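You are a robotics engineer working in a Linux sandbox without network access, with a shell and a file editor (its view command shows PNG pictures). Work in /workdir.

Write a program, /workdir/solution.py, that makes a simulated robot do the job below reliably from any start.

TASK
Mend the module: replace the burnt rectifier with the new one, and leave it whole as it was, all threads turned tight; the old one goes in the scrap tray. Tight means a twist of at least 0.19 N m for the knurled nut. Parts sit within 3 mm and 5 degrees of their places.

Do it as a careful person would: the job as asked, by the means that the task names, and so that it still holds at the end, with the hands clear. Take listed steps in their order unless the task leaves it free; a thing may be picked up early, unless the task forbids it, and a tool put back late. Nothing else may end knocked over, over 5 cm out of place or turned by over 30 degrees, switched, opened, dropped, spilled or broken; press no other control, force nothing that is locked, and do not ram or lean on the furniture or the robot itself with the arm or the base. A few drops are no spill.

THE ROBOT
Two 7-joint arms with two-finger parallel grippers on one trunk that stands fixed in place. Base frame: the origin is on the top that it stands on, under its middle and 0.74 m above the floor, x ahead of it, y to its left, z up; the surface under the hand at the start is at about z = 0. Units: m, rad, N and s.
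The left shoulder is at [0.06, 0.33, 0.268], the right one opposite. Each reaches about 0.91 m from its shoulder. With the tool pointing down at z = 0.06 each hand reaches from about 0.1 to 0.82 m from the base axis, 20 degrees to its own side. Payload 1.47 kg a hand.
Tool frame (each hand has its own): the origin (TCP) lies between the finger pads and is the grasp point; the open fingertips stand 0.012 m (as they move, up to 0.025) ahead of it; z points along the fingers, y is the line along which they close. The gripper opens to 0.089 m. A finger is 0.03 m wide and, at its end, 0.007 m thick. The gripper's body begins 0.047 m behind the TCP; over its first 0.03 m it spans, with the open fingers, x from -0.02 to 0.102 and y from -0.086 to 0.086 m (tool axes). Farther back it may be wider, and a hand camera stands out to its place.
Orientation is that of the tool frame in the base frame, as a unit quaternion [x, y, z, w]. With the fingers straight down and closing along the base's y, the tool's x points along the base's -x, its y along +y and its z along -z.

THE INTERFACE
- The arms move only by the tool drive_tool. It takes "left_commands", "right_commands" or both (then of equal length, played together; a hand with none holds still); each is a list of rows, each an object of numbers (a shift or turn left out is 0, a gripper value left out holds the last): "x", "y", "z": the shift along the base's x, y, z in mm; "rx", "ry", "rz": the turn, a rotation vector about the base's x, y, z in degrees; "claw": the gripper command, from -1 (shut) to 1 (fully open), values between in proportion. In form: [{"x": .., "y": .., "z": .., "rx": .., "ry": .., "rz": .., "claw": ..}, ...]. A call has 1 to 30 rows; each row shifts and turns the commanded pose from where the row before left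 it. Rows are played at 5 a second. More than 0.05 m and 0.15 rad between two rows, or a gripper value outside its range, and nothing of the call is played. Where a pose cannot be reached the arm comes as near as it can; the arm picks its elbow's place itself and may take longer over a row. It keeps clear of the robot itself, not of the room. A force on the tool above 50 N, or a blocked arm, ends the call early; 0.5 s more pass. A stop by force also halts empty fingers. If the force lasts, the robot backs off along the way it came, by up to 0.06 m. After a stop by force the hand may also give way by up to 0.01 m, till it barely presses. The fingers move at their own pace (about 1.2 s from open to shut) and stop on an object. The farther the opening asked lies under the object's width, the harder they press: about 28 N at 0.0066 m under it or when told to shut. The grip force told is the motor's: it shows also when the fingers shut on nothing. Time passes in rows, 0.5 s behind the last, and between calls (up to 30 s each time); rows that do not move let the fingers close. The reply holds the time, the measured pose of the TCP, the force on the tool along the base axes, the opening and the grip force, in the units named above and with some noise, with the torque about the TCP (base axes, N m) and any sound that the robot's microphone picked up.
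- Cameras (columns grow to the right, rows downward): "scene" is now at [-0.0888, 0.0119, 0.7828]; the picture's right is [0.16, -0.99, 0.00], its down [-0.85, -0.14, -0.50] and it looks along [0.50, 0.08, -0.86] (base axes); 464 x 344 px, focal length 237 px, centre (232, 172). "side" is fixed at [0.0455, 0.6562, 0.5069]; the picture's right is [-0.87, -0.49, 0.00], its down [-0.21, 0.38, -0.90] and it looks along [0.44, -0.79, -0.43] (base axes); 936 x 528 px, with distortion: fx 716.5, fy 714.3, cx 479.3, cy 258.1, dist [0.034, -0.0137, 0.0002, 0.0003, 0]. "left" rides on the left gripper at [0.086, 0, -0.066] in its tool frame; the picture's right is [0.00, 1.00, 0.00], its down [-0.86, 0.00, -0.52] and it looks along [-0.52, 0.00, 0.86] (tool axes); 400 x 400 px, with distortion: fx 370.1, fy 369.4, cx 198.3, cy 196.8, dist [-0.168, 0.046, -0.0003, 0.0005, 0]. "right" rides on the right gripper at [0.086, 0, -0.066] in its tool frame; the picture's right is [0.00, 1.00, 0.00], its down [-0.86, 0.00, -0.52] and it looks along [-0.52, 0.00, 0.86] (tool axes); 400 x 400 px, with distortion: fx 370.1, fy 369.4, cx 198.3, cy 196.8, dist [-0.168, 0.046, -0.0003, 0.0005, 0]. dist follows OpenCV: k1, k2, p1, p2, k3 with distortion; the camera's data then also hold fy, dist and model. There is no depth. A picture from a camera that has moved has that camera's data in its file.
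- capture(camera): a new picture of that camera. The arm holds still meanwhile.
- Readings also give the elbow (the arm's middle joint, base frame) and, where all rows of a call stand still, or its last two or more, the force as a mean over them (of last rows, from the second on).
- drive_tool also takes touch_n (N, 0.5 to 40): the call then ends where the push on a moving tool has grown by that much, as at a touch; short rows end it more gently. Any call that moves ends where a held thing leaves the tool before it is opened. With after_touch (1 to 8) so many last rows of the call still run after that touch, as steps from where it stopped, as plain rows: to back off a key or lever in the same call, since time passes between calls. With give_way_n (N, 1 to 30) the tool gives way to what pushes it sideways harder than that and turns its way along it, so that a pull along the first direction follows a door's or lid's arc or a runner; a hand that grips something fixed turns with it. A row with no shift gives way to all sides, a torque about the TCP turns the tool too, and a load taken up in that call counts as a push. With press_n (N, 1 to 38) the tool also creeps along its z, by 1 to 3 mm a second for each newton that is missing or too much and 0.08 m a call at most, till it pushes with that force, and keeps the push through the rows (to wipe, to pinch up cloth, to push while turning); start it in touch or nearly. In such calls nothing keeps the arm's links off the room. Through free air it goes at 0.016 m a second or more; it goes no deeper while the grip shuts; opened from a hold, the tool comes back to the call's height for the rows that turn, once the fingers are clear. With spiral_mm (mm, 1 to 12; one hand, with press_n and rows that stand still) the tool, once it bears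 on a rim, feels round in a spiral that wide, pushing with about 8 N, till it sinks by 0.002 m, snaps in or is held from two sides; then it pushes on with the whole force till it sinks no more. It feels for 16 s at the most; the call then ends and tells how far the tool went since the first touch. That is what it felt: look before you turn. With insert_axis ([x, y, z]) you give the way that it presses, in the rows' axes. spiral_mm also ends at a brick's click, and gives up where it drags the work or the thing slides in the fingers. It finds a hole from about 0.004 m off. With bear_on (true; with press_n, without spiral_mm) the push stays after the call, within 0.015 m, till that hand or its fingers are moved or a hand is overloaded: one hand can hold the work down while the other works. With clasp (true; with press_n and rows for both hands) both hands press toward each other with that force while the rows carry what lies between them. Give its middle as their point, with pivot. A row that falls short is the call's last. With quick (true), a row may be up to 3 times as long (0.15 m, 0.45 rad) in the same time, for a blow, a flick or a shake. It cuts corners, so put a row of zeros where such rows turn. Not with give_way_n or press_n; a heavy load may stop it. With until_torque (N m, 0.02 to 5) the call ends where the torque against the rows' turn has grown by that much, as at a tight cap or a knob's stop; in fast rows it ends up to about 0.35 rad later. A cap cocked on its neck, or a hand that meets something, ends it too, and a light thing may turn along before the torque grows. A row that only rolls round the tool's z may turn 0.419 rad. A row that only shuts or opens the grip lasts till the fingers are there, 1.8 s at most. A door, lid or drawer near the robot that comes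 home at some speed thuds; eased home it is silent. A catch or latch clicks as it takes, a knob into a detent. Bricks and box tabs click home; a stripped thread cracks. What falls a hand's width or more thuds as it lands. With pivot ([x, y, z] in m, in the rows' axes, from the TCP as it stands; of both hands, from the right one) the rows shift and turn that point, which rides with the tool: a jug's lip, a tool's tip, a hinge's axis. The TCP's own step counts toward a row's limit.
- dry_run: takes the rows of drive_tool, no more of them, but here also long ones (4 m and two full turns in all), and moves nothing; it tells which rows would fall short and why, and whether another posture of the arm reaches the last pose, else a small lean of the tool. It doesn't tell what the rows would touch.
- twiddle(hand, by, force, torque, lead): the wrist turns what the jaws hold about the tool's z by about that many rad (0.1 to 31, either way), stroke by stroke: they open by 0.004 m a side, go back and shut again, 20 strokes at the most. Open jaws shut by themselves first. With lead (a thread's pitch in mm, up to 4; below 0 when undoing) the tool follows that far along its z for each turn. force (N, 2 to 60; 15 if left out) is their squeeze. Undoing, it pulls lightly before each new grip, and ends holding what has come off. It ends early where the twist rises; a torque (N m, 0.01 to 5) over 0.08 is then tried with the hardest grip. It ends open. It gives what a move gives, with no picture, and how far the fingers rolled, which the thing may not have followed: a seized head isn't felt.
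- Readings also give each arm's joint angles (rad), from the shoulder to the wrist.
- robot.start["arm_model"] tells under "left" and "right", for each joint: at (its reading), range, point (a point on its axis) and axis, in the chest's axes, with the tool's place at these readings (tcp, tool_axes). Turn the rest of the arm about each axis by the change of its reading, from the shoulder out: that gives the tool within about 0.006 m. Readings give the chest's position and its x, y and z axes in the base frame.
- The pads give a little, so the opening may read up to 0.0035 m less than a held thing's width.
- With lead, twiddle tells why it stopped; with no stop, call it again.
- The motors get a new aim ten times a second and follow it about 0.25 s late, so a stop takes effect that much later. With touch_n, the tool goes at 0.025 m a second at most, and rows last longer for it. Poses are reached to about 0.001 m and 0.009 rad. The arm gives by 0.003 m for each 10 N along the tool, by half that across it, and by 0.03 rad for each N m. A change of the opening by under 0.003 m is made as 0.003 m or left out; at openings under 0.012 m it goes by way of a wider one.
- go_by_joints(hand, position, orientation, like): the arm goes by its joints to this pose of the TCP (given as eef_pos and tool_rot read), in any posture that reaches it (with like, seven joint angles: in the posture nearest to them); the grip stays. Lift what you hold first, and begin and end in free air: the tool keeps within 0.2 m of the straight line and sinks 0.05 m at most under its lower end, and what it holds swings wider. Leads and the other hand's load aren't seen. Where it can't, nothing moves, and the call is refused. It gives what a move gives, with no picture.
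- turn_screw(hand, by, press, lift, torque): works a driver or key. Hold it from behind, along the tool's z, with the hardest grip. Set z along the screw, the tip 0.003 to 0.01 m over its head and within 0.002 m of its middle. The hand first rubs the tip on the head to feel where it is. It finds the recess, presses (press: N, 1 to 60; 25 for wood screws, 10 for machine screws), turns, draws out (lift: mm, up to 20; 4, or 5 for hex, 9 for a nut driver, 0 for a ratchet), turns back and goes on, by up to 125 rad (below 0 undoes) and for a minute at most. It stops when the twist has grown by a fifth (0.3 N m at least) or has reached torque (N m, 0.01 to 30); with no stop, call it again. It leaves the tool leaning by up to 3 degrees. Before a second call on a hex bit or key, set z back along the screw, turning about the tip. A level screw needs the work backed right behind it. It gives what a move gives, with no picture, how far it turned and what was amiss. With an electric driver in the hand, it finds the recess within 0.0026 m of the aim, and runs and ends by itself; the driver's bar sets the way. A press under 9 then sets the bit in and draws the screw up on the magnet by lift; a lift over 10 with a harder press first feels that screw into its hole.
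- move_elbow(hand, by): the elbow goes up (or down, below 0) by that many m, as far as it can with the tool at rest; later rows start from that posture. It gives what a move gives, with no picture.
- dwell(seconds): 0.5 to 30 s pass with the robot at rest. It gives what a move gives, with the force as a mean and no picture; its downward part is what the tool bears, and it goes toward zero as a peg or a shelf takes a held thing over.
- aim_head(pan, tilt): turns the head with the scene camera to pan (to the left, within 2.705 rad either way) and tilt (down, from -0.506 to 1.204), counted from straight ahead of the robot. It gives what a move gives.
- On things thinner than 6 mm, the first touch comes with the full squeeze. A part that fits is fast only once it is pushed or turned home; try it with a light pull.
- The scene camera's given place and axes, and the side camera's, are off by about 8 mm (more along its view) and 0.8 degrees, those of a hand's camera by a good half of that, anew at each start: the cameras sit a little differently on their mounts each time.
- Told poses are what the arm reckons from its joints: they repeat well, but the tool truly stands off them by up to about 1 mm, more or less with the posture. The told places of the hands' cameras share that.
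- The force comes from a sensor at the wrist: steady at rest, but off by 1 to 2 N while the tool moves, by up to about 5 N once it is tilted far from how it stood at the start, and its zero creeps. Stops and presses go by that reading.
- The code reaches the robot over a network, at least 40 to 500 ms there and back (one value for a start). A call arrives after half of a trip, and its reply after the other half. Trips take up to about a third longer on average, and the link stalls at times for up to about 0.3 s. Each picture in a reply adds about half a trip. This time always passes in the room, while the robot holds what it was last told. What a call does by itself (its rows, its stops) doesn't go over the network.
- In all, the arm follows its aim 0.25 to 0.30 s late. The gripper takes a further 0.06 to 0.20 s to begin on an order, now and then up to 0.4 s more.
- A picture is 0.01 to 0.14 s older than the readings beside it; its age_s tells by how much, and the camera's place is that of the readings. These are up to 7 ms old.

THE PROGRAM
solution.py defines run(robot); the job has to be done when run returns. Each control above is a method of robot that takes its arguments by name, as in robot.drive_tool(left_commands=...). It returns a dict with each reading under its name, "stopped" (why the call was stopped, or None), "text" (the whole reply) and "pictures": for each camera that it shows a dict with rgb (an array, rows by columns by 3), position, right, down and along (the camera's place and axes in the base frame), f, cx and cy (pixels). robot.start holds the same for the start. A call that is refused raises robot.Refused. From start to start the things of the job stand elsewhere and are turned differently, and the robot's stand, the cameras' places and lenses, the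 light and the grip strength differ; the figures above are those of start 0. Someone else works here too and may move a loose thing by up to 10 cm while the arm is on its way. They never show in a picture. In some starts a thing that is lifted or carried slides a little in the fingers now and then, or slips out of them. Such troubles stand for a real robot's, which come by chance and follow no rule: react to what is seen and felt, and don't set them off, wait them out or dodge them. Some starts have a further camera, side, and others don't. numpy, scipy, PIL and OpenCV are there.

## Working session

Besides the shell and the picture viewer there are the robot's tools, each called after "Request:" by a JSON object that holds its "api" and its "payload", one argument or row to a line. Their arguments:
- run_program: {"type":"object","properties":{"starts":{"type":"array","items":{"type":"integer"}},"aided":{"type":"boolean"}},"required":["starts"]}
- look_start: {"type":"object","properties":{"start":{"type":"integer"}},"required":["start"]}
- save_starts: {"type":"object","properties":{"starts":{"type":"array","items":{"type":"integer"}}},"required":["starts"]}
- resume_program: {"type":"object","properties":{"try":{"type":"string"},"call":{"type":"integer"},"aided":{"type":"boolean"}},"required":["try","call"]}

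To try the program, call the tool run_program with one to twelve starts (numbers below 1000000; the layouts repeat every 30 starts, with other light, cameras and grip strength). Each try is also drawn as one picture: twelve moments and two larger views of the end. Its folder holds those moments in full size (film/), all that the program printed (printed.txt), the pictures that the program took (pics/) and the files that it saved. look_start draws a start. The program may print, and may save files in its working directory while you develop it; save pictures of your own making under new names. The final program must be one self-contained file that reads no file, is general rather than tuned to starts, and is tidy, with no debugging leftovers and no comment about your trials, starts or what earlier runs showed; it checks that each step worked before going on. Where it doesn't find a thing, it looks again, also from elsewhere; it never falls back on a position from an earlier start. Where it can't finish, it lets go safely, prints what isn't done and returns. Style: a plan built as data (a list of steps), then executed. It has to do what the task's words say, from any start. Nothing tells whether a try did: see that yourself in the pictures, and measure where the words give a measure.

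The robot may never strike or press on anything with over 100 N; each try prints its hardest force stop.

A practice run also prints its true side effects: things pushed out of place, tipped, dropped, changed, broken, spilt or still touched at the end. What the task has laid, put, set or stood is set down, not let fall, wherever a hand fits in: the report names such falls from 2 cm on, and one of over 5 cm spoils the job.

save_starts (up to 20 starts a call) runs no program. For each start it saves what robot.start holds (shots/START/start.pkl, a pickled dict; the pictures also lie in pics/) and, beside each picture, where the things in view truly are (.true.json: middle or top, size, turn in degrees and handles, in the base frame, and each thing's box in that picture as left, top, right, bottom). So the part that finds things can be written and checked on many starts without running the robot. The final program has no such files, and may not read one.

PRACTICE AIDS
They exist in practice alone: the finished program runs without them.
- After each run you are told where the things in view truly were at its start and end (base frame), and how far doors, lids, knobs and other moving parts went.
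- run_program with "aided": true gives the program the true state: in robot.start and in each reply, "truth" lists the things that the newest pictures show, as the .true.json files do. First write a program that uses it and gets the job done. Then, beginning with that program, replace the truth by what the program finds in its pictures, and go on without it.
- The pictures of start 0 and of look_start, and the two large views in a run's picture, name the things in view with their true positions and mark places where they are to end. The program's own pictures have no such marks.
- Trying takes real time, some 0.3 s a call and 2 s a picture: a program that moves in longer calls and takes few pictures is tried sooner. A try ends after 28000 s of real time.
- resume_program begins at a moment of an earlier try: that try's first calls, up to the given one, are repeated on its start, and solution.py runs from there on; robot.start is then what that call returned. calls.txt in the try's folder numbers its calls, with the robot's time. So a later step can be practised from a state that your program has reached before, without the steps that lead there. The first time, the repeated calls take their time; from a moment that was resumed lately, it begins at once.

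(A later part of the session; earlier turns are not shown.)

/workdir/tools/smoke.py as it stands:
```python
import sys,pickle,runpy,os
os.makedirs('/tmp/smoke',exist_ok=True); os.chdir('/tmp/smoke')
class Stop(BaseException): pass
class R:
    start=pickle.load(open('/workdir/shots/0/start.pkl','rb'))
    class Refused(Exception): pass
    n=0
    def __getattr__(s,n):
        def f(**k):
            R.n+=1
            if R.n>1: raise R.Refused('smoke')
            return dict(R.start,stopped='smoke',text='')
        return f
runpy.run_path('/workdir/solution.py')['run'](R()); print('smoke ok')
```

```bash
cd /workdir && ls && wc -l src/*.py && cat build.sh && awk 'length>100' src/*.py | head
```

```text
backup
build.sh
pics
runs
shots
solution.py
src
start0
tools
view
  271 src/a_geom.py
   99 src/b_shapes.py
  146 src/c_view.py
  121 src/d_search.py
  114 src/e_edges.py
  146 src/f_parts.py
  130 src/g_arm.py
  261 src/h_hand.py
  523 src/i_job.py
 1811 total
#!/bin/sh
cd /workdir; cat src/[a-z]_*.py > solution.py
for h in "$@"; do cat tools/$h.py >> solution.py; done
python3 tools/smoke.py 2>&1 | tail -2
python3 -m pyflakes solution.py 2>/dev/null | grep -v redefinition | head
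```

```bash
cd /workdir && cat src/a_*.py src/b_*.py src/c_*.py
```

```text
"""Mend the rectifier module: swap the burnt rectifier for the new one.

Every thing is modelled as a set of convex prisms. The models are fitted to the
pictures to tell where the things are, and are used to plan grips and paths
that stay clear. Lengths are in mm and angles in degrees. A pose is a 4 x 4
matrix, in the base frame unless its name says otherwise.
"""
from collections import namedtuple
from contextlib import suppress
from functools import cache, cached_property
from itertools import islice, product

import cv2
import numpy as np
from scipy.spatial.transform import Rotation

# ------------------------------------------------------------------- poses


def pose(x=0.0, y=0.0, z=0.0, rx=0.0, ry=0.0, rz=0.0):
    """The pose of a shift and a rotation vector."""
    return poses(np.array([[x, y, z, rx, ry, rz]], float))[0]


def poses(vectors):
    result = np.tile(np.eye(4), (len(vectors), 1, 1))
    result[:, :3, :3] = Rotation.from_rotvec(vectors[:, 3:], degrees=True).as_matrix()
    result[:, :3, 3] = vectors[:, :3]
    return result


def inverse(frame):
    return np.linalg.inv(frame)


def carry(frame, points):
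    """Points given in a frame, expressed in that frame's parent."""
    return np.asarray(points, float) @ frame[:3, :3].T + frame[:3, 3]


def placed_at(frame, position):
    result = frame.copy()
    result[:3, 3] = position
    return result


def raised(frame, height):
    return pose(z=height) @ frame


def turn_between(start, end):
    """The rotation vector, about the base axes, from one pose to another."""
    return Rotation.from_matrix(end[:3, :3] @ start[:3, :3].T).as_rotvec(degrees=True)


def heading(frame):
    """How far a nearly upright frame is turned about the vertical."""
    return np.degrees(np.arctan2(frame[..., 1, 0] - frame[..., 0, 1],
                                 frame[..., 0, 0] + frame[..., 1, 1]))


def tilt(frame):
    return np.degrees(np.arccos(np.clip(frame[..., 2, 2], -1, 1)))


def wrapped(angle):
    return (angle + 180) % 360 - 180


def length(vectors):
    return np.linalg.norm(vectors, axis=-1)


def unit(vectors):
    return vectors / np.maximum(length(vectors), 1e-9)[..., None]


def sphere_points(count):
    z = 1 - (2 * np.arange(count) + 1) / count
    angle = np.arange(count) * np.pi * (3 - np.sqrt(5))
    ring = np.sqrt(1 - z * z)
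    return np.column_stack([ring * np.cos(angle), ring * np.sin(angle), z])


# ------------------------------------------------------------------ shapes

(PALLET, MAT, METAL, TAB, BLACK, BURNT, RED, GREEN, BRASS, NAVY, PAD, TRAY, FINGER,
 UNKNOWN) = range(14)
DIRECTIONS = sphere_points(200)


class Prism:
    """A convex outline, given anticlockwise, drawn out along z."""

    def __init__(self, outline, low, high, top, side=None, smooth=False, frame=None):
        frame = np.eye(4) if frame is None else frame
        side = top if side is None else side
        outline = np.array(outline, float)
        count = len(outline)
        under = carry(frame, np.column_stack([outline, np.full(count, low)]))
        over = carry(frame, np.column_stack([outline, np.full(count, high)]))
        after = (np.arange(count) + 1) % count
        axis = frame[:3, 2]
        self.recipe, self.frame = (outline, low, high, top, side, smooth), frame
        self.decal = high - low < 0.3
        self.corners = np.vstack([under, over])
        self.faces = [np.array([under[i], under[j], over[j], over[i]])
                      for i, j in enumerate(after)] + [over, under]
        self.normals = np.vstack([unit(np.cross(under[after] - under, axis)), axis, -axis])
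        self.offsets = np.array([n @ f[0] for n, f in zip(self.normals, self.faces)])
        self.colours = np.array([side] * count + [top, side])
        self.centre = self.corners.mean(axis=0)
        self.radius = length(self.corners - self.centre).max()
        # Each edge: its two ends, the faces that meet there, and whether it is only
        # a facet line of a round wall.
        self.edges = [(over[i], over[j], i, count, False) for i, j in enumerate(after)]
        if not self.decal:
            self.edges += [(under[i], under[j], i, count + 1, False) for i, j in enumerate(after)]
            self.edges += [(under[j], over[j], i, j, smooth) for i, j in enumerate(after)]

    def cast(self, origins, rays):
        """How far each unit ray runs until it enters, and through which face."""
        slope = rays @ self.normals.T
        slope[np.abs(slope) < 1e-9] = 1e-9
        reach = (self.offsets - origins @ self.normals.T) / slope
        entries = np.where(slope < 0, reach, -np.inf)
        enter, leave = entries.max(axis=1), np.where(slope > 0, reach, np.inf).min(axis=1)
        return np.where((enter < leave) & (enter > 0), enter, np.inf), entries.argmax(axis=1)

    def distance(self, points):
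        """A lower bound of each point's distance; below zero inside."""
        return (points @ self.normals.T - self.offsets).max(axis=-1)


def box(x0, x1, y0, y1, low, high, top, side=None):
    x0, x1, y0, y1 = min(x0, x1), max(x0, x1), min(y0, y1), max(y0, y1)
    return Prism([(x0, y0), (x1, y0), (x1, y1), (x0, y1)], low, high, top, side)


def block(x, y, size_x, size_y, low, high, top, side=None):
    return box(x - size_x / 2, x + size_x / 2, y - size_y / 2, y + size_y / 2,
               low, high, top, side)


def disc(x, y, radius, low, high, top, side=None):
    count = 24 if radius > 8 else 12
    angle = np.arange(count) * 2 * np.pi / count
    radius = radius * 2 / (1 + np.cos(np.pi / count))
    outline = np.column_stack([x + radius * np.cos(angle), y + radius * np.sin(angle)])
    return Prism(outline, low, high, top, side, smooth=True)


Skin = namedtuple("Skin", "points normals colours areas")
Edges = namedtuple("Edges", "points tangents normals_a normals_b smooth")


class Shape:
    """A rigid thing made of prisms."""

    def __init__(self, prisms, spacing=1.0):
        self.prisms = prisms
        self.spacing = spacing
        self.corners = np.vstack([p.corners for p in prisms])
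        self.centre = (self.corners.min(axis=0) + self.corners.max(axis=0)) / 2
        self.radius = length(self.corners - self.centre).max()

    def cast(self, origins, rays):
        """For each unit ray the distance to the first hit, and the colour there."""
        origins = np.broadcast_to(origins, rays.shape)
        depth, colour = np.full(len(rays), np.inf), np.full(len(rays), UNKNOWN)

        def passing(solid, among):
            offset = solid.centre - origins[among]
            along = np.einsum("ij,ij->i", offset, rays[among])
            return among[np.einsum("ij,ij->i", offset, offset) - along ** 2 < solid.radius ** 2]

        candidates = passing(self, np.arange(len(rays)))
        for prism in self.prisms:
            near = passing(prism, candidates)
            hit, face = prism.cast(origins[near], rays[near])
            first = hit < depth[near]
            depth[near[first]], colour[near[first]] = hit[first], prism.colours[face[first]]
        return depth, colour

    def distance(self, points):
        return np.min([p.distance(points) for p in self.prisms if not p.decal], axis=0)

    @cached_property
    def skin(self):
        """Evenly spread points of the outer surface whose look is known, in mixed order."""
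        rows = []
        for prism in self.prisms:
            for face, normal, colour in zip(prism.faces, prism.normals, prism.colours):
                if colour == UNKNOWN:
                    continue
                u = unit(face[1] - face[0])
                plane = np.array([u, np.cross(normal, u)])
                flat = (face - face[0]) @ plane.T
                low, span = flat.min(axis=0), np.ptp(flat, axis=0)
                count = np.maximum(np.round(span / self.spacing), 1).astype(int)
                cells = (np.array(list(product(*map(range, count)))) + 0.5) / count
                points = face[0] + (low + cells * span) @ plane
                points = points[prism.distance(points) < 1e-6]
                rows += [[*p, *normal, colour, np.prod(span / count)] for p in points]
        rows = np.array(rows)
        outside = rows[:, :3] + 0.02 * rows[:, 3:6]
        rows = rows[np.min([p.distance(outside) for p in self.prisms], axis=0) > 0]
        rows = np.random.default_rng(0).permutation(rows)
        return Skin(rows[:, :3], rows[:, 3:6], rows[:, 6].astype(int), rows[:, 7])

    @cached_property
    def exposure(self):
        """The area that each skin point shows toward each of DIRECTIONS."""
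        skin = self.skin
        table = np.maximum(DIRECTIONS @ skin.normals.T, 0) * skin.areas
        for direction, row in zip(DIRECTIONS, table):
            facing = np.flatnonzero(row)
            depth, _ = self.cast(skin.points[facing] + 0.02 * skin.normals[facing],
                                 np.tile(direction, (len(facing), 1)))
            row[facing[np.isfinite(depth)]] = 0
        return table.astype(np.float32)

    @cached_property
    def edges(self):
        """Points along all edges, with the normals of the two faces that meet there."""
        rows = []
        for prism in self.prisms:
            for start, end, a, b, smooth in prism.edges:
                span = length(end - start)
                unseen = not prism.decal and prism.colours[a] == prism.colours[b] == UNKNOWN
                if span < 1.2 or unseen:
                    continue
                count = max(round(span / (1.5 * self.spacing)), 1)
                rows += [[*(start + (end - start) * (i + 0.5) / count), *unit(end - start),
                          *prism.normals[a], *prism.normals[b], smooth] for i in range(count)]
        rows = np.array(rows)
        return Edges(rows[:, :3], rows[:, 3:6], rows[:, 6:9], rows[:, 9:12], rows[:, 12] > 0)

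    @cached_property
    def hull_points(self):
        """Enough points of the surface to tell what the shape would touch."""
        return np.vstack([self.corners, self.edges.points, self.skin.points[:500]])


def joined(things, spacing):
    """One shape made of a list of (shape, pose)."""
    return Shape([Prism(*p.recipe, frame @ p.frame) for shape, frame in things
                  for p in shape.prisms], spacing)


def cast(things, origin, rays):
    """Cast rays into a list of (shape, pose)."""
    depth, colour = np.full(len(rays), np.inf), np.full(len(rays), UNKNOWN)
    for shape, frame in things:
        hit, paint = shape.cast(carry(inverse(frame), origin), rays @ frame[:3, :3])
        first = hit < depth
        depth[first], colour[first] = hit[first], paint[first]
    return depth, colour


def clearance(things, points):
    """The least distance of the points from a list of (shape, pose), up to 30 mm."""
    least = 30.0
    for shape, frame in things:
        local = carry(inverse(frame), points)
        local = local[length(local - shape.centre) < shape.radius + least]
        if len(local):
            least = min(least, shape.distance(local).min())
    return least


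# ------------------------------------------------------- the things of the job
# The station's frame lies on the pallet under the stud. Its x runs along the heat
# sink toward the red dot, its y toward the leaflet. A part's frame lies in the
# middle of its underside, and is turned like the heat sink's when it is fitted.

PALLET_HEIGHT = 15.0
SINK_TOP, STUD_TOP = 37.7, 64.0
PALLET_X, PALLET_Y = (-230.0, 230.0), (-200.0, 360.0)
SIGNS = list(product((-1, 1), repeat=2))
TABS = [(8.1, 9, 6.3, 0.8), (9, -9, 0.8, 6.3), (-9, 9, 0.8, 6.3), (-9, -9, 0.8, 6.3)]
UPRIGHT_YZ = pose(rx=90) @ pose(ry=90)  # an outline in (y, z), drawn out along x

SHOULDER = {"left": np.array([60.0, 330.0]), "right": np.array([60.0, -330.0])}
TABLE = Shape([block(0, 0, 3000, 3000, -30, 0, MAT),
               disc(0, 0, 50, 0, 250, UNKNOWN)]  # the robot's own mast and arm bases
              + [disc(x, y, 65, 0, 300, UNKNOWN) for x, y in SHOULDER.values()])
SLAB = Shape([box(*PALLET_X, *PALLET_Y, -PALLET_HEIGHT, 0, PALLET, UNKNOWN)])
LEAFLET = Shape([Prism([(154, 0), (348, 0), (304, 265), (298, 267)], -210, 210, UNKNOWN,
                       frame=UPRIGHT_YZ)])
NEST = Shape([box(sx * 37, sx * 64.1, sy * 36, sy * 44.5, 0, 16, NAVY) for sx, sy in SIGNS]
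             + [box(sx * 56, sx * 64.1, sy * 17.5, sy * 36, 0, 16, NAVY) for sx, sy in SIGNS]
             + [box(-6, 6, s * 36, s * 42.6, 0, 16, NAVY) for s in (-1, 1)]
             + [box(s * 56, s * 62.6, -6, 6, 0, 16, NAVY) for s in (-1, 1)], spacing=3.0)
SINK = Shape([block(0, 0, 110, 70, 0, SINK_TOP, METAL, UNKNOWN),
              block(0, 0, 29, 31, SINK_TOP, SINK_TOP + 0.25, PAD),
              block(-16.6, 0, 2.6, 24, SINK_TOP, SINK_TOP + 3, METAL),
              block(16.6, 0, 2.6, 24, SINK_TOP, SINK_TOP + 3, METAL),
              disc(38, 28, 4.5, SINK_TOP, SINK_TOP + 0.2, RED),
              disc(0, 0, 2.4, SINK_TOP, STUD_TOP - 0.5, TAB)], spacing=2.0)
TRAY_RIM = ([([(52, -38), (62, -42), (62, 42), (52, 38)], turn) for turn in (0, 180)]
            + [([(47, -43), (57, -47), (57, 47), (47, 43)], turn) for turn in (90, 270)]
            + [(np.array([(52, 38), (62, 42), (56, 51), (47, 57), (43, 47)])[::sx * sy] * (sx, sy),
                0) for sx, sy in SIGNS])
SCRAP_TRAY = Shape([block(0, 0, 92, 82, 0, 4, TRAY), box(-30, 30, 14, 30, 4, 4.1, PAD)]
                   + [Prism(piece, 26, 28, TRAY, frame=pose(rz=turn)) for piece, turn in TRAY_RIM]
                   + [box(s * 45, s * 52, -44, 44, 4, 26, TRAY) for s in (-1, 1)]
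                   + [box(-49, 49, s * 40, s * 47, 4, 26, TRAY) for s in (-1, 1)], spacing=4.0)


def rectifier(top, case, tabs):
    return Shape([block(0, 0, 28.6, 28.6, 0, 11, top, case),
                  box(5.8, 14.3, 10.3, 14.3, 11, 11.1, RED),
                  Prism([(7.5, 5), (14.3, 5), (14.3, 11), (7.5, 11)], 14.3, 14.4, RED,
                        frame=UPRIGHT_YZ),
                  disc(0, 0, 2.6, 11, 11.1, UNKNOWN)]
                 + [block(*tab, 11, 21, tabs) for tab in TABS])


NEW = rectifier(BLACK, METAL, TAB)
OLD = rectifier(BURNT, BURNT, BURNT)
BOARD = Shape([block(0, 0, 66, 42, 0, 2.4, GREEN),
               block(27.5, 0, 11, 24, 2.4, 14, RED),
               block(-27.5, 0, 11, 24, 2.4, 14, BLACK),
               disc(0, 0, 2.6, 2.4, 2.5, UNKNOWN)]
              + [disc(sx * 27.5, sy * 6, 3.1, 14, 14.25, TAB) for sx, sy in SIGNS], spacing=1.5)
NUT = Shape([disc(0, 0, 5.3, 0, 16, BRASS),
             disc(0, 0, 13.1, 16, 27, BLACK),
             disc(0, 0, 2.7, 27, 27.1, UNKNOWN)])

RECTIFIER_SEAT, BOARD_SEAT, NUT_SEAT = pose(z=38.0), pose(z=49.0), pose(z=51.4)
TRAY_PLACE = pose(-165, 40)
HERE = np.eye(4)
MODULE = joined([(NEST, HERE), (SINK, HERE), (BOARD, BOARD_SEAT), (NUT, NUT_SEAT)], 3.0)
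STATION = joined([(MODULE, HERE), (SLAB, HERE), (LEAFLET, HERE), (SCRAP_TRAY, TRAY_PLACE)], 12.0)

# The tool's frame has its origin at the TCP, z along the fingers and y across them.
FULL_OPENING = 88.9
WRIST = 247.0  # how far the wrist's middle lies behind the TCP


def reach_of_tips(opening):
    """How far the fingertips stand ahead of the TCP; they swing on 55 mm links."""
    return np.sqrt(55.0 ** 2 - (opening / 2 - 9.0) ** 2) - 30.0


@cache
def fingers(opening):
    tip, inner = reach_of_tips(opening), opening / 2
    return Shape([box(-half, half, s * (inner + start), s * (inner + end), tip - back, tip - front,
                      FINGER)
                  for s in (-1, 1)
                  for half, start, end, front, back in [(15, 0, 7, 0, 40), (12, 5, 14, 14, 45),
                                                        (15, 3, 40, 45, 75)]], spacing=4.0)


@cache
def hand_shape(opening):
    """The hand with its camera and the wrist."""
    return Shape(fingers(opening).prisms + [block(0, 0, 40, opening + 84, -77, -47, FINGER),
                                            box(40, 104, -17, 17, -100, -58, FINGER),
                                            box(-60, 0, -17, 17, -130, -85, FINGER),
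                                            disc(0, 0, 50, -230, -77, FINGER)], spacing=12.0)


@cache
def hand_points(opening):
    return np.vstack([fingers(opening).hull_points, hand_shape(opening).hull_points])


# ---------------------------------------------------------------- pictures

# Each material's colour, relative to the pallet's and in logarithms: the range of its
# brightness, the mean and spread of its redness, the mean and spread of its blueness.
MATERIALS = {
    PALLET: (-0.67, 0.2, 0.00, 0.02, 0.00, 0.025),
    MAT: (-1.03, -0.2, -0.37, 0.066, 0.18, 0.04),
    METAL: (-0.62, 0.6, -0.03, 0.03, 0.13, 0.043),
    TAB: (-1.03, 0.6, -0.03, 0.058, 0.17, 0.048),
    BLACK: (-1.47, -0.8, -0.03, 0.045, 0.14, 0.045),
    BURNT: (-1.8, -0.76, 0.14, 0.07, -0.05, 0.052),
    RED: (-1.2, -0.28, 0.85, 0.235, -0.40, 0.145),
    GREEN: (-1.3, 0.0, -0.75, 0.33, 0.10, 0.092),
    BRASS: (-1.54, -0.28, 0.00, 0.33, -0.61, 0.175),
    NAVY: (-1.47, -0.48, -0.13, 0.045, 0.42, 0.09),
    PAD: (-0.57, 0.4, 0.00, 0.03, 0.10, 0.038),
    TRAY: (-1.38, -0.2, 0.61, 0.235, -0.18, 0.09),
    FINGER: (-1.56, -0.67, -0.02, 0.045, 0.09, 0.045),
}
# The same for the glossy ones where the light glares on them.
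GLARE = {
    BLACK: (-0.8, -0.34, -0.02, 0.038, 0.11, 0.047),
    GREEN: (-0.3, 0.3, -0.21, 0.097, 0.11, 0.038),
}
PEDESTAL = 14.0  # with this added to sRGB values, a change of light only scales them
STRAY = -3.5  # the log density of a colour that no material explains


def likelihoods(rgb, pallet_colour):
    """The log density of each colour under each material, along a new last axis."""
    low, high, red, red_spread, blue, blue_spread = np.array(
        [MATERIALS[m] for m in range(UNKNOWN)] + list(GLARE.values()), np.float32).T
    ratio = (rgb + PEDESTAL) / (pallet_colour + PEDESTAL)
    r, g, b = np.moveaxis(np.log(ratio), -1, 0)[..., None]
    light = (r + g + b) / 3
    distance = (((light - np.clip(light, low, high)) / 0.15) ** 2
                + ((r - g - red) / red_spread) ** 2 + ((b - (r + g) / 2 - blue) / blue_spread) ** 2)
    peak = -np.log((high - low + 0.4) * 2 * np.pi * red_spread * blue_spread)
    density = np.maximum(peak - 3.5 * np.log1p(distance / 4), STRAY)
    glossy = list(GLARE)
    density[..., glossy] = np.maximum(density[..., glossy], density[..., UNKNOWN:] - 1)
    return density[..., :UNKNOWN]


def sample(image, pixels):
    """The image at any array of pixel coordinates."""
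    flat = pixels.reshape(-1, pixels.shape[-2], 2).astype(np.float32)
    values = cv2.remap(image, flat, None, cv2.INTER_LINEAR, borderMode=cv2.BORDER_REPLICATE)
    return values.reshape(pixels.shape[:-1] + image.shape[2:])


class View:
    """A picture with its camera, and with the fingers that stand in its way."""

    def __init__(self, picture, correction=np.eye(4), hand=()):
        self.rgb = np.asarray(picture["rgb"], np.float32)
        self.smooth = cv2.GaussianBlur(self.rgb, (0, 0), 0.7)
        self.size = np.array(self.rgb.shape[1::-1])
        self.focal = np.array([picture["f"], picture.get("fy", picture["f"])], float)
        self.middle = np.array([picture["cx"], picture["cy"]], float) - 0.5
        self.distortion = np.array(picture.get("dist", np.zeros(5)), float)
        axes = np.column_stack([picture["right"], picture["down"], picture["along"]])
        told = placed_at(np.eye(4), 1000 * np.asarray(picture["position"]))
        told[:3, :3] = Rotation.from_matrix(axes).as_matrix()
        self.camera = told @ correction
        self.hand = list(hand)
        self.pallet_colour = self.likelihood = self.evidence = self.depth = None

    def pixels_of(self, local):
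        """Pixel coordinates of points given in the camera's frame."""
        k1, k2, p1, p2, k3 = map(float, self.distortion)
        depth = np.maximum(local[..., 2], 1.0)
        x, y = local[..., 0] / depth, local[..., 1] / depth
        r2 = np.minimum(x * x + y * y, 4.0)
        radial = 1 + r2 * (k1 + r2 * (k2 + r2 * k3))
        u = x * radial + 2 * p1 * x * y + p2 * (r2 + 2 * x * x)
        v = y * radial + 2 * p2 * x * y + p1 * (r2 + 2 * y * y)
        return np.stack([u, v], axis=-1) * self.focal + self.middle

    def project(self, points):
        return self.pixels_of(carry(inverse(self.camera), points))

    def rays(self, pixels):
        """Unit directions, in the base frame, of the rays through pixels."""
        ideal = ((pixels - self.middle) / self.focal).reshape(-1, 1, 2)
        flat = cv2.undistortPoints(ideal, np.eye(3), self.distortion).reshape(-1, 2)
        return unit(np.column_stack([flat, np.ones(len(flat))])) @ self.camera[:3, :3].T

    def shows(self, pixels, margin=0.0):
        return np.all((pixels >= margin) & (pixels <= self.size - 1 - margin), axis=-1)

    def index(self, pixels):
        """The row and column of the pixels, for looking them up in a map."""
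        column, row = np.moveaxis(np.clip(pixels + 0.5, 0, self.size - 1).astype(int), -1, 0)
        return row, column

    def trace(self, things, pixels):
        """The depth and the material that the model expects at pixels."""
        return cast(things + self.hand, self.camera[:3, 3], self.rays(pixels))

    def balance(self, pixels, earlier=None):
        """Find the pallet's colour among pixels that show mostly pallet and mat."""
        colours = self.smooth[self.index(pixels)]
        colours = colours[::len(colours) // 1500 + 1]
        if len(colours) < 150 and earlier is not None:
            self.pallet_colour = earlier
        else:
            best = max(colours[::len(colours) // 60 + 1],
                       key=lambda c: likelihoods(colours, c)[:, [PALLET, MAT]].max(axis=1).sum())
            alike = likelihoods(colours, best).argmax(axis=1) == PALLET
            self.pallet_colour = np.median(colours[alike], axis=0)
        self.likelihood = likelihoods(self.smooth, self.pallet_colour)

    def grid(self, step):
        columns, rows = (np.arange(step / 2 - 0.5, n, step) for n in self.size)
        return np.stack(np.meshgrid(columns, rows), axis=-1)

    def expect(self, things, slack=1):
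        """Work out, for each pixel and material, how much better that material explains
        it than the known things do. These may be off by slack cells of the grid."""
        grid = self.grid(2)
        depth, expected = (values.reshape(grid.shape[:2])
                           for values in self.trace(things, grid.reshape(-1, 2)))

        def enlarged(cells):
            return cv2.resize(cells.astype(np.float32), tuple(map(int, self.size)),
                              interpolation=cv2.INTER_NEAREST)

        best = self.likelihood.max(axis=2)
        background = np.maximum(best - 3, STRAY)
        for material in np.unique(expected):
            near = cv2.dilate(np.uint8(expected == material), np.ones((2 * slack + 1,) * 2))
            density = best - 0.5 if material == UNKNOWN else self.likelihood[..., material]
            background = np.where(enlarged(near) > 0, np.maximum(background, density), background)
        evidence = np.maximum(self.likelihood - background[..., None], -3)
        self.evidence = np.dstack([evidence, np.zeros_like(background)])
        self.evidence[enlarged(expected == FINGER) > 0] = 0
        self.depth = enlarged(np.minimum(depth, 1e4))

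    def agreement(self, materials, pixels):
        """How near the materials come to the best one for the pixels: 0, or below."""
        found = self.likelihood[self.index(pixels)]
        chosen = np.broadcast_to(np.minimum(materials, UNKNOWN - 1), found.shape[:-1])
        return np.take_along_axis(found, chosen[..., None], -1)[..., 0] - found.max(axis=-1)
```

```bash
cd /workdir && cat src/g_*.py src/h_*.py
```

```text
# ------------------------------------------------------------------ the arm

DOWN = pose(ry=180)  # fingers down, closing along the base's y
ROW_KEYS = ("x", "y", "z", "rx", "ry", "rz")
GIVE = 0.35  # mm for each N along the tool


class Arm:
    """One arm with its gripper."""

    def __init__(self, robot, hand):
        self.robot, self.hand = robot, hand
        self.note(robot.start)
        self.aim = self.tool
        self.cramped = False

    def note(self, reply):
        self.reply = reply
        self.tool = placed_at(np.eye(4), 1000 * np.array(reply[self.hand + "_eef_pos"]))
        self.tool[:3, :3] = Rotation.from_quat(reply[self.hand + "_tool_rot"]).as_matrix()
        self.opening = 1000 * reply[self.hand + "_gripper_width"]
        self.joints = np.degrees(reply[self.hand + "_joint angles"])

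    def call(self, control, **options):
        """Use a control that leaves the arm at a pose of its own choosing."""
        self.note(getattr(self.robot, control)(hand=self.hand, **options))
        self.aim = self.tool
        return self.reply["stopped"] or ""

    def drive(self, rows, **options):
        """Play rows; tells why they were stopped, if they were."""
        for first in range(0, len(rows), 30):
            commands = {self.hand + "_commands": rows[first:first + 30]}
            self.note(self.robot.drive_tool(**commands, **options))
            if self.reply["stopped"]:
                self.aim = self.tool
                break
        return self.reply["stopped"] or ""

    def bearing(self, frame):
        offset = frame[..., :2, 3] - SHOULDER[self.hand]
        return np.degrees(np.arctan2(offset[..., 1], offset[..., 0]))

    def twist(self, frame):
        """The wrist's turn from the middle of its range, which ends near 175 either way."""
        return wrapped(heading(frame @ DOWN) - self.bearing(frame) + 180)

    def upright_at(self, position, twist):
        """The pose with the fingers straight down and the wrist at a twist."""
        return pose(*position, rz=self.bearing(pose(*position)) - 180 + twist) @ DOWN

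    def square_up(self):
        """Swing the elbow into the upright plane through the shoulder and the hand."""
        twist = self.twist(self.aim)
        goal = pose(*self.aim[:3, 3], rz=np.clip(twist, -150, 150) - twist) @ placed_at(self.aim, 0)
        joints = [self.bearing(goal), 0, 0, 125, 0, 55, -self.twist(goal)]
        self.call("go_by_joints", position=(goal[:3, 3] / 1000).tolist(),
                  orientation=Rotation.from_matrix(goal[:3, :3]).as_quat().tolist(),
                  like=np.radians(joints).tolist())

    def path(self, start, end, shift=35.0, turn=8.0):
        """Poses along a straight line, turning the way that the wrist's range allows."""
        yaws = [self.bearing(f) - 180 + self.twist(f) for f in (start, end)]
        if abs(wrapped(yaws[1] - yaws[0])) < 30:
            yaws[1] = yaws[0] + wrapped(yaws[1] - yaws[0])
        leans = [turn_between(pose(rz=y) @ DOWN, f) for y, f in zip(yaws, (start, end))]
        angle = abs(yaws[1] - yaws[0]) + length(leans[1] - leans[0])
        count = int(np.ceil(max(length(end[:3, 3] - start[:3, 3]) / shift, angle / turn, 1)))
        return [pose(*(start[:3, 3] * (1 - s) + end[:3, 3] * s),
                     *(leans[0] * (1 - s) + leans[1] * s))
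                @ pose(rz=yaws[0] * (1 - s) + yaws[1] * s) @ DOWN
                for s in np.linspace(0, 1, count + 1)]

    @staticmethod
    def rows(frames):
        return [dict(zip(ROW_KEYS, map(float, [*(b[:3, 3] - a[:3, 3]), *turn_between(a, b)])))
                for a, b in zip(frames, frames[1:])]

    @staticmethod
    def claw(opening):
        return {"claw": float(np.clip(2 * opening / FULL_OPENING - 1, -1, 1))}

    def reaches(self, *targets):
        """Could the arm go from where it is through all the targets?"""
        frames = [self.aim]
        for target in targets:
            frames += self.path(frames[-1], target, 400, 75)[1:]
        reply = self.robot.dry_run(**{self.hand + "_commands": self.rows(frames)})
        return "every row is in reach" in reply["text"]

    def move(self, *targets, opening=None, shift=35.0, within=1.5):
        """Go through free air by way of the targets."""
        frames = [self.aim]
        for target in targets:
            if not np.allclose(frames[-1], target, rtol=0, atol=1e-3):
                frames += self.path(frames[-1], target, shift)[1:] + [target] * 2
        rows = self.rows(frames) or [{}]
        if opening is not None:
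            rows[0].update(self.claw(opening))
        self.aim = frames[-1]
        stopped = self.drive(rows)
        for _ in range(3):
            miss = length(self.aim[:3, 3] - self.tool[:3, 3])
            turn = length(turn_between(self.tool, self.aim))
            if stopped or (miss < within and turn < 0.8):
                break
            if miss > 12 or turn > 5:
                self.aim, self.cramped = self.tool, True
                raise Trouble("the arm fell short")
            stopped = self.drive(self.rows([self.tool, self.aim]) + [{}])
        if stopped:
            raise Trouble(f"the arm stopped: {stopped}")

    def feel(self, target, force, shift=1.5):
        """Go slowly toward a pose; tells whether something was touched on the way."""
        rows = self.rows(self.path(self.aim, target, shift, 1.0))
        self.aim = target
        return bool(self.drive(rows, touch_n=force))

    def press(self, force, width):
        """Push down and feel round in a spiral for a way in, then take the push off again."""
        self.drive([{}] * 5, press_n=force, spiral_mm=width, insert_axis=[0, 0, -1])
        push = max(self.reply[self.hand + "_force"][2], 0.0)
        self.drive([{"z": GIVE * push}])
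        self.aim = self.tool

    def set_opening(self, opening):
        self.drive([self.claw(opening)])


# ------------------------------------------------- the hand and its camera

CAMERA_PLACE, CAMERA_AXIS = np.array([86.0, 0.0, -66.0]), unit(np.array([-0.52, 0.0, 0.86]))
MOUNT_SPREAD = (3, 3, 8, 0.5, 0.5, 0.5)
ANYHOW, FLAT = (3, 3, 3, 12, 12, 12), (4, 4, 0.2, 0, 0, 6)  # how far a guess may be off
ON_STUD, IN_FINGERS = (0.5, 0.5, 4, 1, 1, 3), (0.7, 0.3, 6, 0.3, 2.5, 0.3)
FREE_HEIGHT = PALLET_HEIGHT + 32  # above any loose part
SURE = 0.6  # with this share of its outline found, a part needs no further look
TWISTS = range(-135, 136, 15)
REST = np.array([320.0, -200.0, 300.0])  # in easy reach and well above the work

Load = namedtuple("Load", "name pose")  # the pose is in the tool's frame
# lead: by how much the evidence for this pose exceeds that for its twins.
Sighting = namedtuple("Sighting", "pose quality support lead")


def recognise(views, known, part, guesses, spread, axes=HERE):
    """Settle the best of some guesses onto the pictures; None if there are none."""
    def ranked(frames):
        total, area = weigh(views, part.shape, np.array(frames))
        return [(frames[i], total[i], area[i]) for i in np.argsort(-total)]

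    def twins(frame):
        return ranked([frame @ pose(rz=turn) for turn in (0, *part.twins)])

    if not guesses:
        return None
    climbed = ranked([anneal(views, Free(part.shape, g, spread, axes))[0] for g in guesses])
    starts = [twins(frame)[0][0] for frame, _, _ in climbed[:3]] + [ranked(guesses)[0][0]]
    sightings = []
    for start in starts:
        fit = fit_edges(views, known, [Free(part.shape, start, np.divide(spread, 2), axes)])
        (frame, total, area), *others = twins(fit.poses[0])
        lead = total - others[0][1] if others else np.inf
        sightings.append((fit.support[0] + total / max(climbed[0][1], 100),
                          Sighting(frame, total / (area + 50), fit.support[0], lead)))
    return max(sightings, key=lambda pair: pair[0])[1]


def convincing(seen, bar=0.45):
    """Do the colours and the outline together bear a sighting out?"""
    return (seen is not None and seen.quality > 0.1 and seen.support > bar - 0.2
            and seen.support + seen.quality / 10 > bar)


def levelled(frame, shape, known):
    """The pose, set exactly upright on what lies under it if it is nearly so."""
    middle = carry(frame, shape.centre)
    flat = resting(shape, pose(rz=heading(frame))[None], surface(known, middle[None, :2]))[0]
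    return flat if tilt(frame) < 6 and abs(flat[2, 3] - frame[2, 3]) < 2.5 else frame


class Hand:
    """The working hand: what it carries, where it can go and what its camera sees."""

    def __init__(self, arm, bench):
        self.arm, self.bench = arm, bench
        self.load = None
        self.mount = HERE
        self.pallet_colour = None

    def things(self, *without):
        carried = [] if self.load is None or self.load.name in without else [
            (PARTS[self.load.name].shape, self.arm.tool @ self.load.pose)]
        return self.bench.things(*without) + carried

    def points(self, opening):
        """Points of the hand and its load, in the tool's frame."""
        points = hand_points(round(opening))
        if self.load is None:
            return points
        name, held = self.load
        return np.vstack([points, carry(held, PARTS[name].shape.hull_points)])

    def is_free(self, tool, opening):
        """Would the hand and its load be in free air there?"""
        points = carry(tool, self.points(opening))
        return points[:, 2].min() > FREE_HEIGHT and clearance(self.bench.things(), points) > 9

    def above(self, frame, opening, margin=0):
        """The lowest pose over a given one in which the hand has a margin of air below it."""
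        for height in range(-margin, 300, 4):
            if self.is_free(raised(frame, height), opening):
                return raised(frame, height + margin)
        raise Trouble("there is no room for the hand")

    def mind_elbow(self):
        """Square the arm up, at a safe height, if its elbow has crept aside or its wrist
        has come near the end of its range."""
        arm = self.arm
        if (abs(arm.joints[2]) > 25 or abs(arm.joints[6]) > 165) and tilt(arm.aim @ DOWN) < 25:
            arm.move(self.above(arm.aim, arm.opening, 40), shift=8 if self.load else 25)
            with suppress(arm.robot.Refused):
                arm.square_up()

    def route(self, target, opening):
        """The two corners of the lowest free way up, across and down to a pose."""
        ends = self.above(self.arm.aim, opening), self.above(target, opening)
        for level in np.arange(min(end[2, 3] for end in ends), 450, 12):
            up, over = (raised(end, max(level - end[2, 3], 0)) for end in ends)
            if all(self.is_free(frame, opening) for frame in self.arm.path(up, over, 12, 6)):
                return up, over
        raise Trouble("there is no free way for the hand")

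    def travel(self, target, opening=None):
        """Go to a pose through free air, and change the opening once clear of things."""
        self.mind_elbow()
        up, over = self.route(target, max(self.arm.opening, opening or 0))
        if up[2, 3] > self.arm.aim[2, 3] + 1:
            self.arm.move(up, shift=8 if self.load else 25)
        self.arm.move(over, target, opening=opening, shift=25 if self.load else 40)
        if opening is not None and abs(opening - self.arm.opening) > 3:
            self.arm.set_opening(opening)

    def work_free(self):
        """Edge out of a cramped posture, by whatever small moves the arm can still make,
        until it can take the hand to its resting place."""
        arm, things, points = self.arm, self.bench.things(), self.points(self.arm.opening)

        def cost(step):
            room = min(clearance(things, carry(frame, points))
                       for frame in arm.path(arm.aim, step, 6, 4)[1:])
            return length(step[:3, 3] - REST) + length(turn_between(step, rest)) - 20 * min(room, 3)

        for _ in range(12):
            tool = arm.aim = arm.tool
            rest = arm.upright_at(REST, np.clip(arm.twist(tool), -120, 120))
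            way = *self.route(rest, arm.opening), rest
            if arm.reaches(*way):
                arm.cramped = False
                arm.move(*way, shift=20)
                return
            turns = 15 * unit(turn_between(tool, rest)), (0, 0, 0), (0, 0, 15), (0, 0, -15)
            steps = [placed_at(pose(0, 0, 0, *turn) @ tool, tool[:3, 3] + 25 * shift)
                     for turn in turns for shift in sphere_points(40)[:20]]
            step = next(filter(arm.reaches, sorted(steps, key=cost)), None)
            if step is None:
                break
            arm.feel(step, 8, shift=3)
        raise Trouble("the arm is stuck")

    def look(self):
        picture = self.arm.robot.capture(camera=self.arm.hand)["pictures"][self.arm.hand]
        view = View(picture, self.mount, [(fingers(round(self.arm.opening)), self.arm.tool)])
        pixels = view.grid(8).reshape(-1, 2)
        _, expected = view.trace(self.things(), pixels)
        view.balance(pixels[expected == PALLET], self.pallet_colour)
        self.pallet_colour = view.pallet_colour
        return view

    def look_at(self, point, distance, twists=TWISTS, pitch=0.0, unlike=()):
        """Take a picture of a point with the nearest twist of the wrist that shows it, from
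        a side unlike those of some earlier views. None if the hand cannot get there."""
        self.mind_elbow()
        arm, opening = self.arm, None if self.load else FULL_OPENING
        sides = [unit(view.camera[:3, 3] - point) for view in unlike]
        stances = (distance, pitch), (distance + 50, pitch), (distance, pitch - 18)
        twists = sorted(twists, key=lambda twist: abs(twist - arm.twist(arm.aim)))
        for (far, lean), twist in product(stances, twists):
            tool = (arm.upright_at(point, twist) @ pose(ry=lean)
                    @ pose(*-(CAMERA_PLACE + far * CAMERA_AXIS)))
            beyond = pose(*(20 * unit(tool[:2, 3] - SHOULDER[arm.hand]))) @ tool
            eye = carry(tool, CAMERA_PLACE)
            side = unit(eye - point)
            if (all(side @ other < np.cos(np.radians(38)) for other in sides)
                    and cast(self.bench.things(), eye, -side[None])[0][0] > far - 30
                    and self.is_free(tool, opening or arm.opening) and arm.reaches(tool, beyond)):
                self.travel(tool, opening)
                return self.look()
        return None

    def survey(self, name, views, known, centre, reach, keep):
        """Rough poses of a part in views that cover a round patch of the bench."""
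        part = PARTS[name]
        for view in views:
            view.expect(known)
        places = plan_grid(centre, reach, 5)
        places = places[room_from_robot(places) > 100]
        spots = novel_spots(views, known, part.shape, places, keep) if len(places) else []
        return [prospect(views, known, part.shape, part.rests, spot, 5) for spot in spots]

    def examine(self, name, point):
        """Look closely at a point from several sides; tells whether the part is there."""
        part, known, views = PARTS[name], self.things(name), []
        for _ in range(3):
            view = self.look_at(point, 120 + 2.5 * part.shape.radius, unlike=views)
            if view is None:
                break
            views.append(view)
            if len(views) < 2:
                continue
            guesses = sum(self.survey(name, views, known, point, 30, 2), [])
            if part.seat is not None and length(point[:2] - self.bench.sink[:2, 3]) < 20:
                guesses += [raised(self.bench.seat(name), height) for height in (0, 5, 11)]
            seen = recognise(views, known, part, guesses, ANYHOW if part.pinches else FLAT)
            if part.pinches and seen and seen.quality > 0 and seen.support < SURE:
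                guesses = [seen.pose] + tumbled(views, part.shape, seen.pose, 10)
                seen = recognise(views, known, part, guesses, ANYHOW)
            if convincing(seen) and seen.lead > 250:
                self.bench.where[name] = levelled(seen.pose, part.shape, known)
                if seen.support > SURE:
                    break
        return name in self.bench.where

    def locate(self, name):
        """Find a part: first round where it was last seen, then all round the module."""
        near = self.bench.last_seen.get(name, self.bench.sink[:3, 3])
        shape, known = PARTS[name].shape, self.things(name)
        ring = [carry(self.bench.station @ pose(rz=angle), [200, 0, 0])
                for angle in (0, -90, 180, -45, -135)]
        sides = (range(-135, 0, 15), range(15, 136, 15))
        tried = []
        for centre, twists in [(near, s) for s in sides] + [(c, s) for s in sides for c in ring]:
            view = self.look_at(surface(known, centre[None, :2])[0], 400, twists, pitch=18)
            found = self.survey(name, [view], known, centre, 300, 8) if view else []
            guesses = np.array([rough[0] for rough in found if rough])
            if not len(guesses):
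                continue
            total, area = weigh([view], shape, guesses)
            for best in np.argsort(-total)[:2]:
                spot = carry(guesses[best], shape.centre)
                if total[best] > 0.4 * area[best] and all(length(spot - t) > 20 for t in tried):
                    if self.examine(name, spot):
                        return
                    tried.append(spot)
        raise Trouble(f"the {name} is nowhere to be seen")

    def confirm(self, name):
        """Check that a part is where it is thought to be, and note its exact pose. If the view
        from here leaves a doubt, look from elsewhere. Tells whether it was there; if so, the
        hand is back where it stood."""
        bench, part, known = self.bench, PARTS[name], self.things(name)
        thought, on_stud = bench.where[name], bench.height_on_stud(name) is not None
        if on_stud:
            thought = pose(*bench.sink[:2, 3], thought[2, 3], rz=heading(thought))

        def agrees(found):
            shift = carry(found, part.shape.centre) - carry(thought, part.shape.centre)
            if name == NUT_NAME:  # it is round, so its turn about its own axis does not show
                found = found @ pose(rz=heading(inverse(found) @ thought))
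            if length(shift) > 6 or length(turn_between(thought, found)) > 8:
                return False
            upright = name == NUT_NAME and on_stud
            bench.where[name] = placed_at(thought, found[:3, 3]) if upright else found
            return True

        view = self.look()
        view.expect(known)
        seen = recognise([view], known, part, [thought], ON_STUD if on_stud else FLAT)
        if convincing(seen) and agrees(seen.pose):
            return True
        stand, opening = self.arm.aim, None if self.load else self.arm.opening
        bench.lose(name)
        if not self.examine(name, bench.last_seen[name]):
            self.locate(name)
        if not agrees(bench.where[name]):
            return False
        self.travel(stand, opening)
        return True
```

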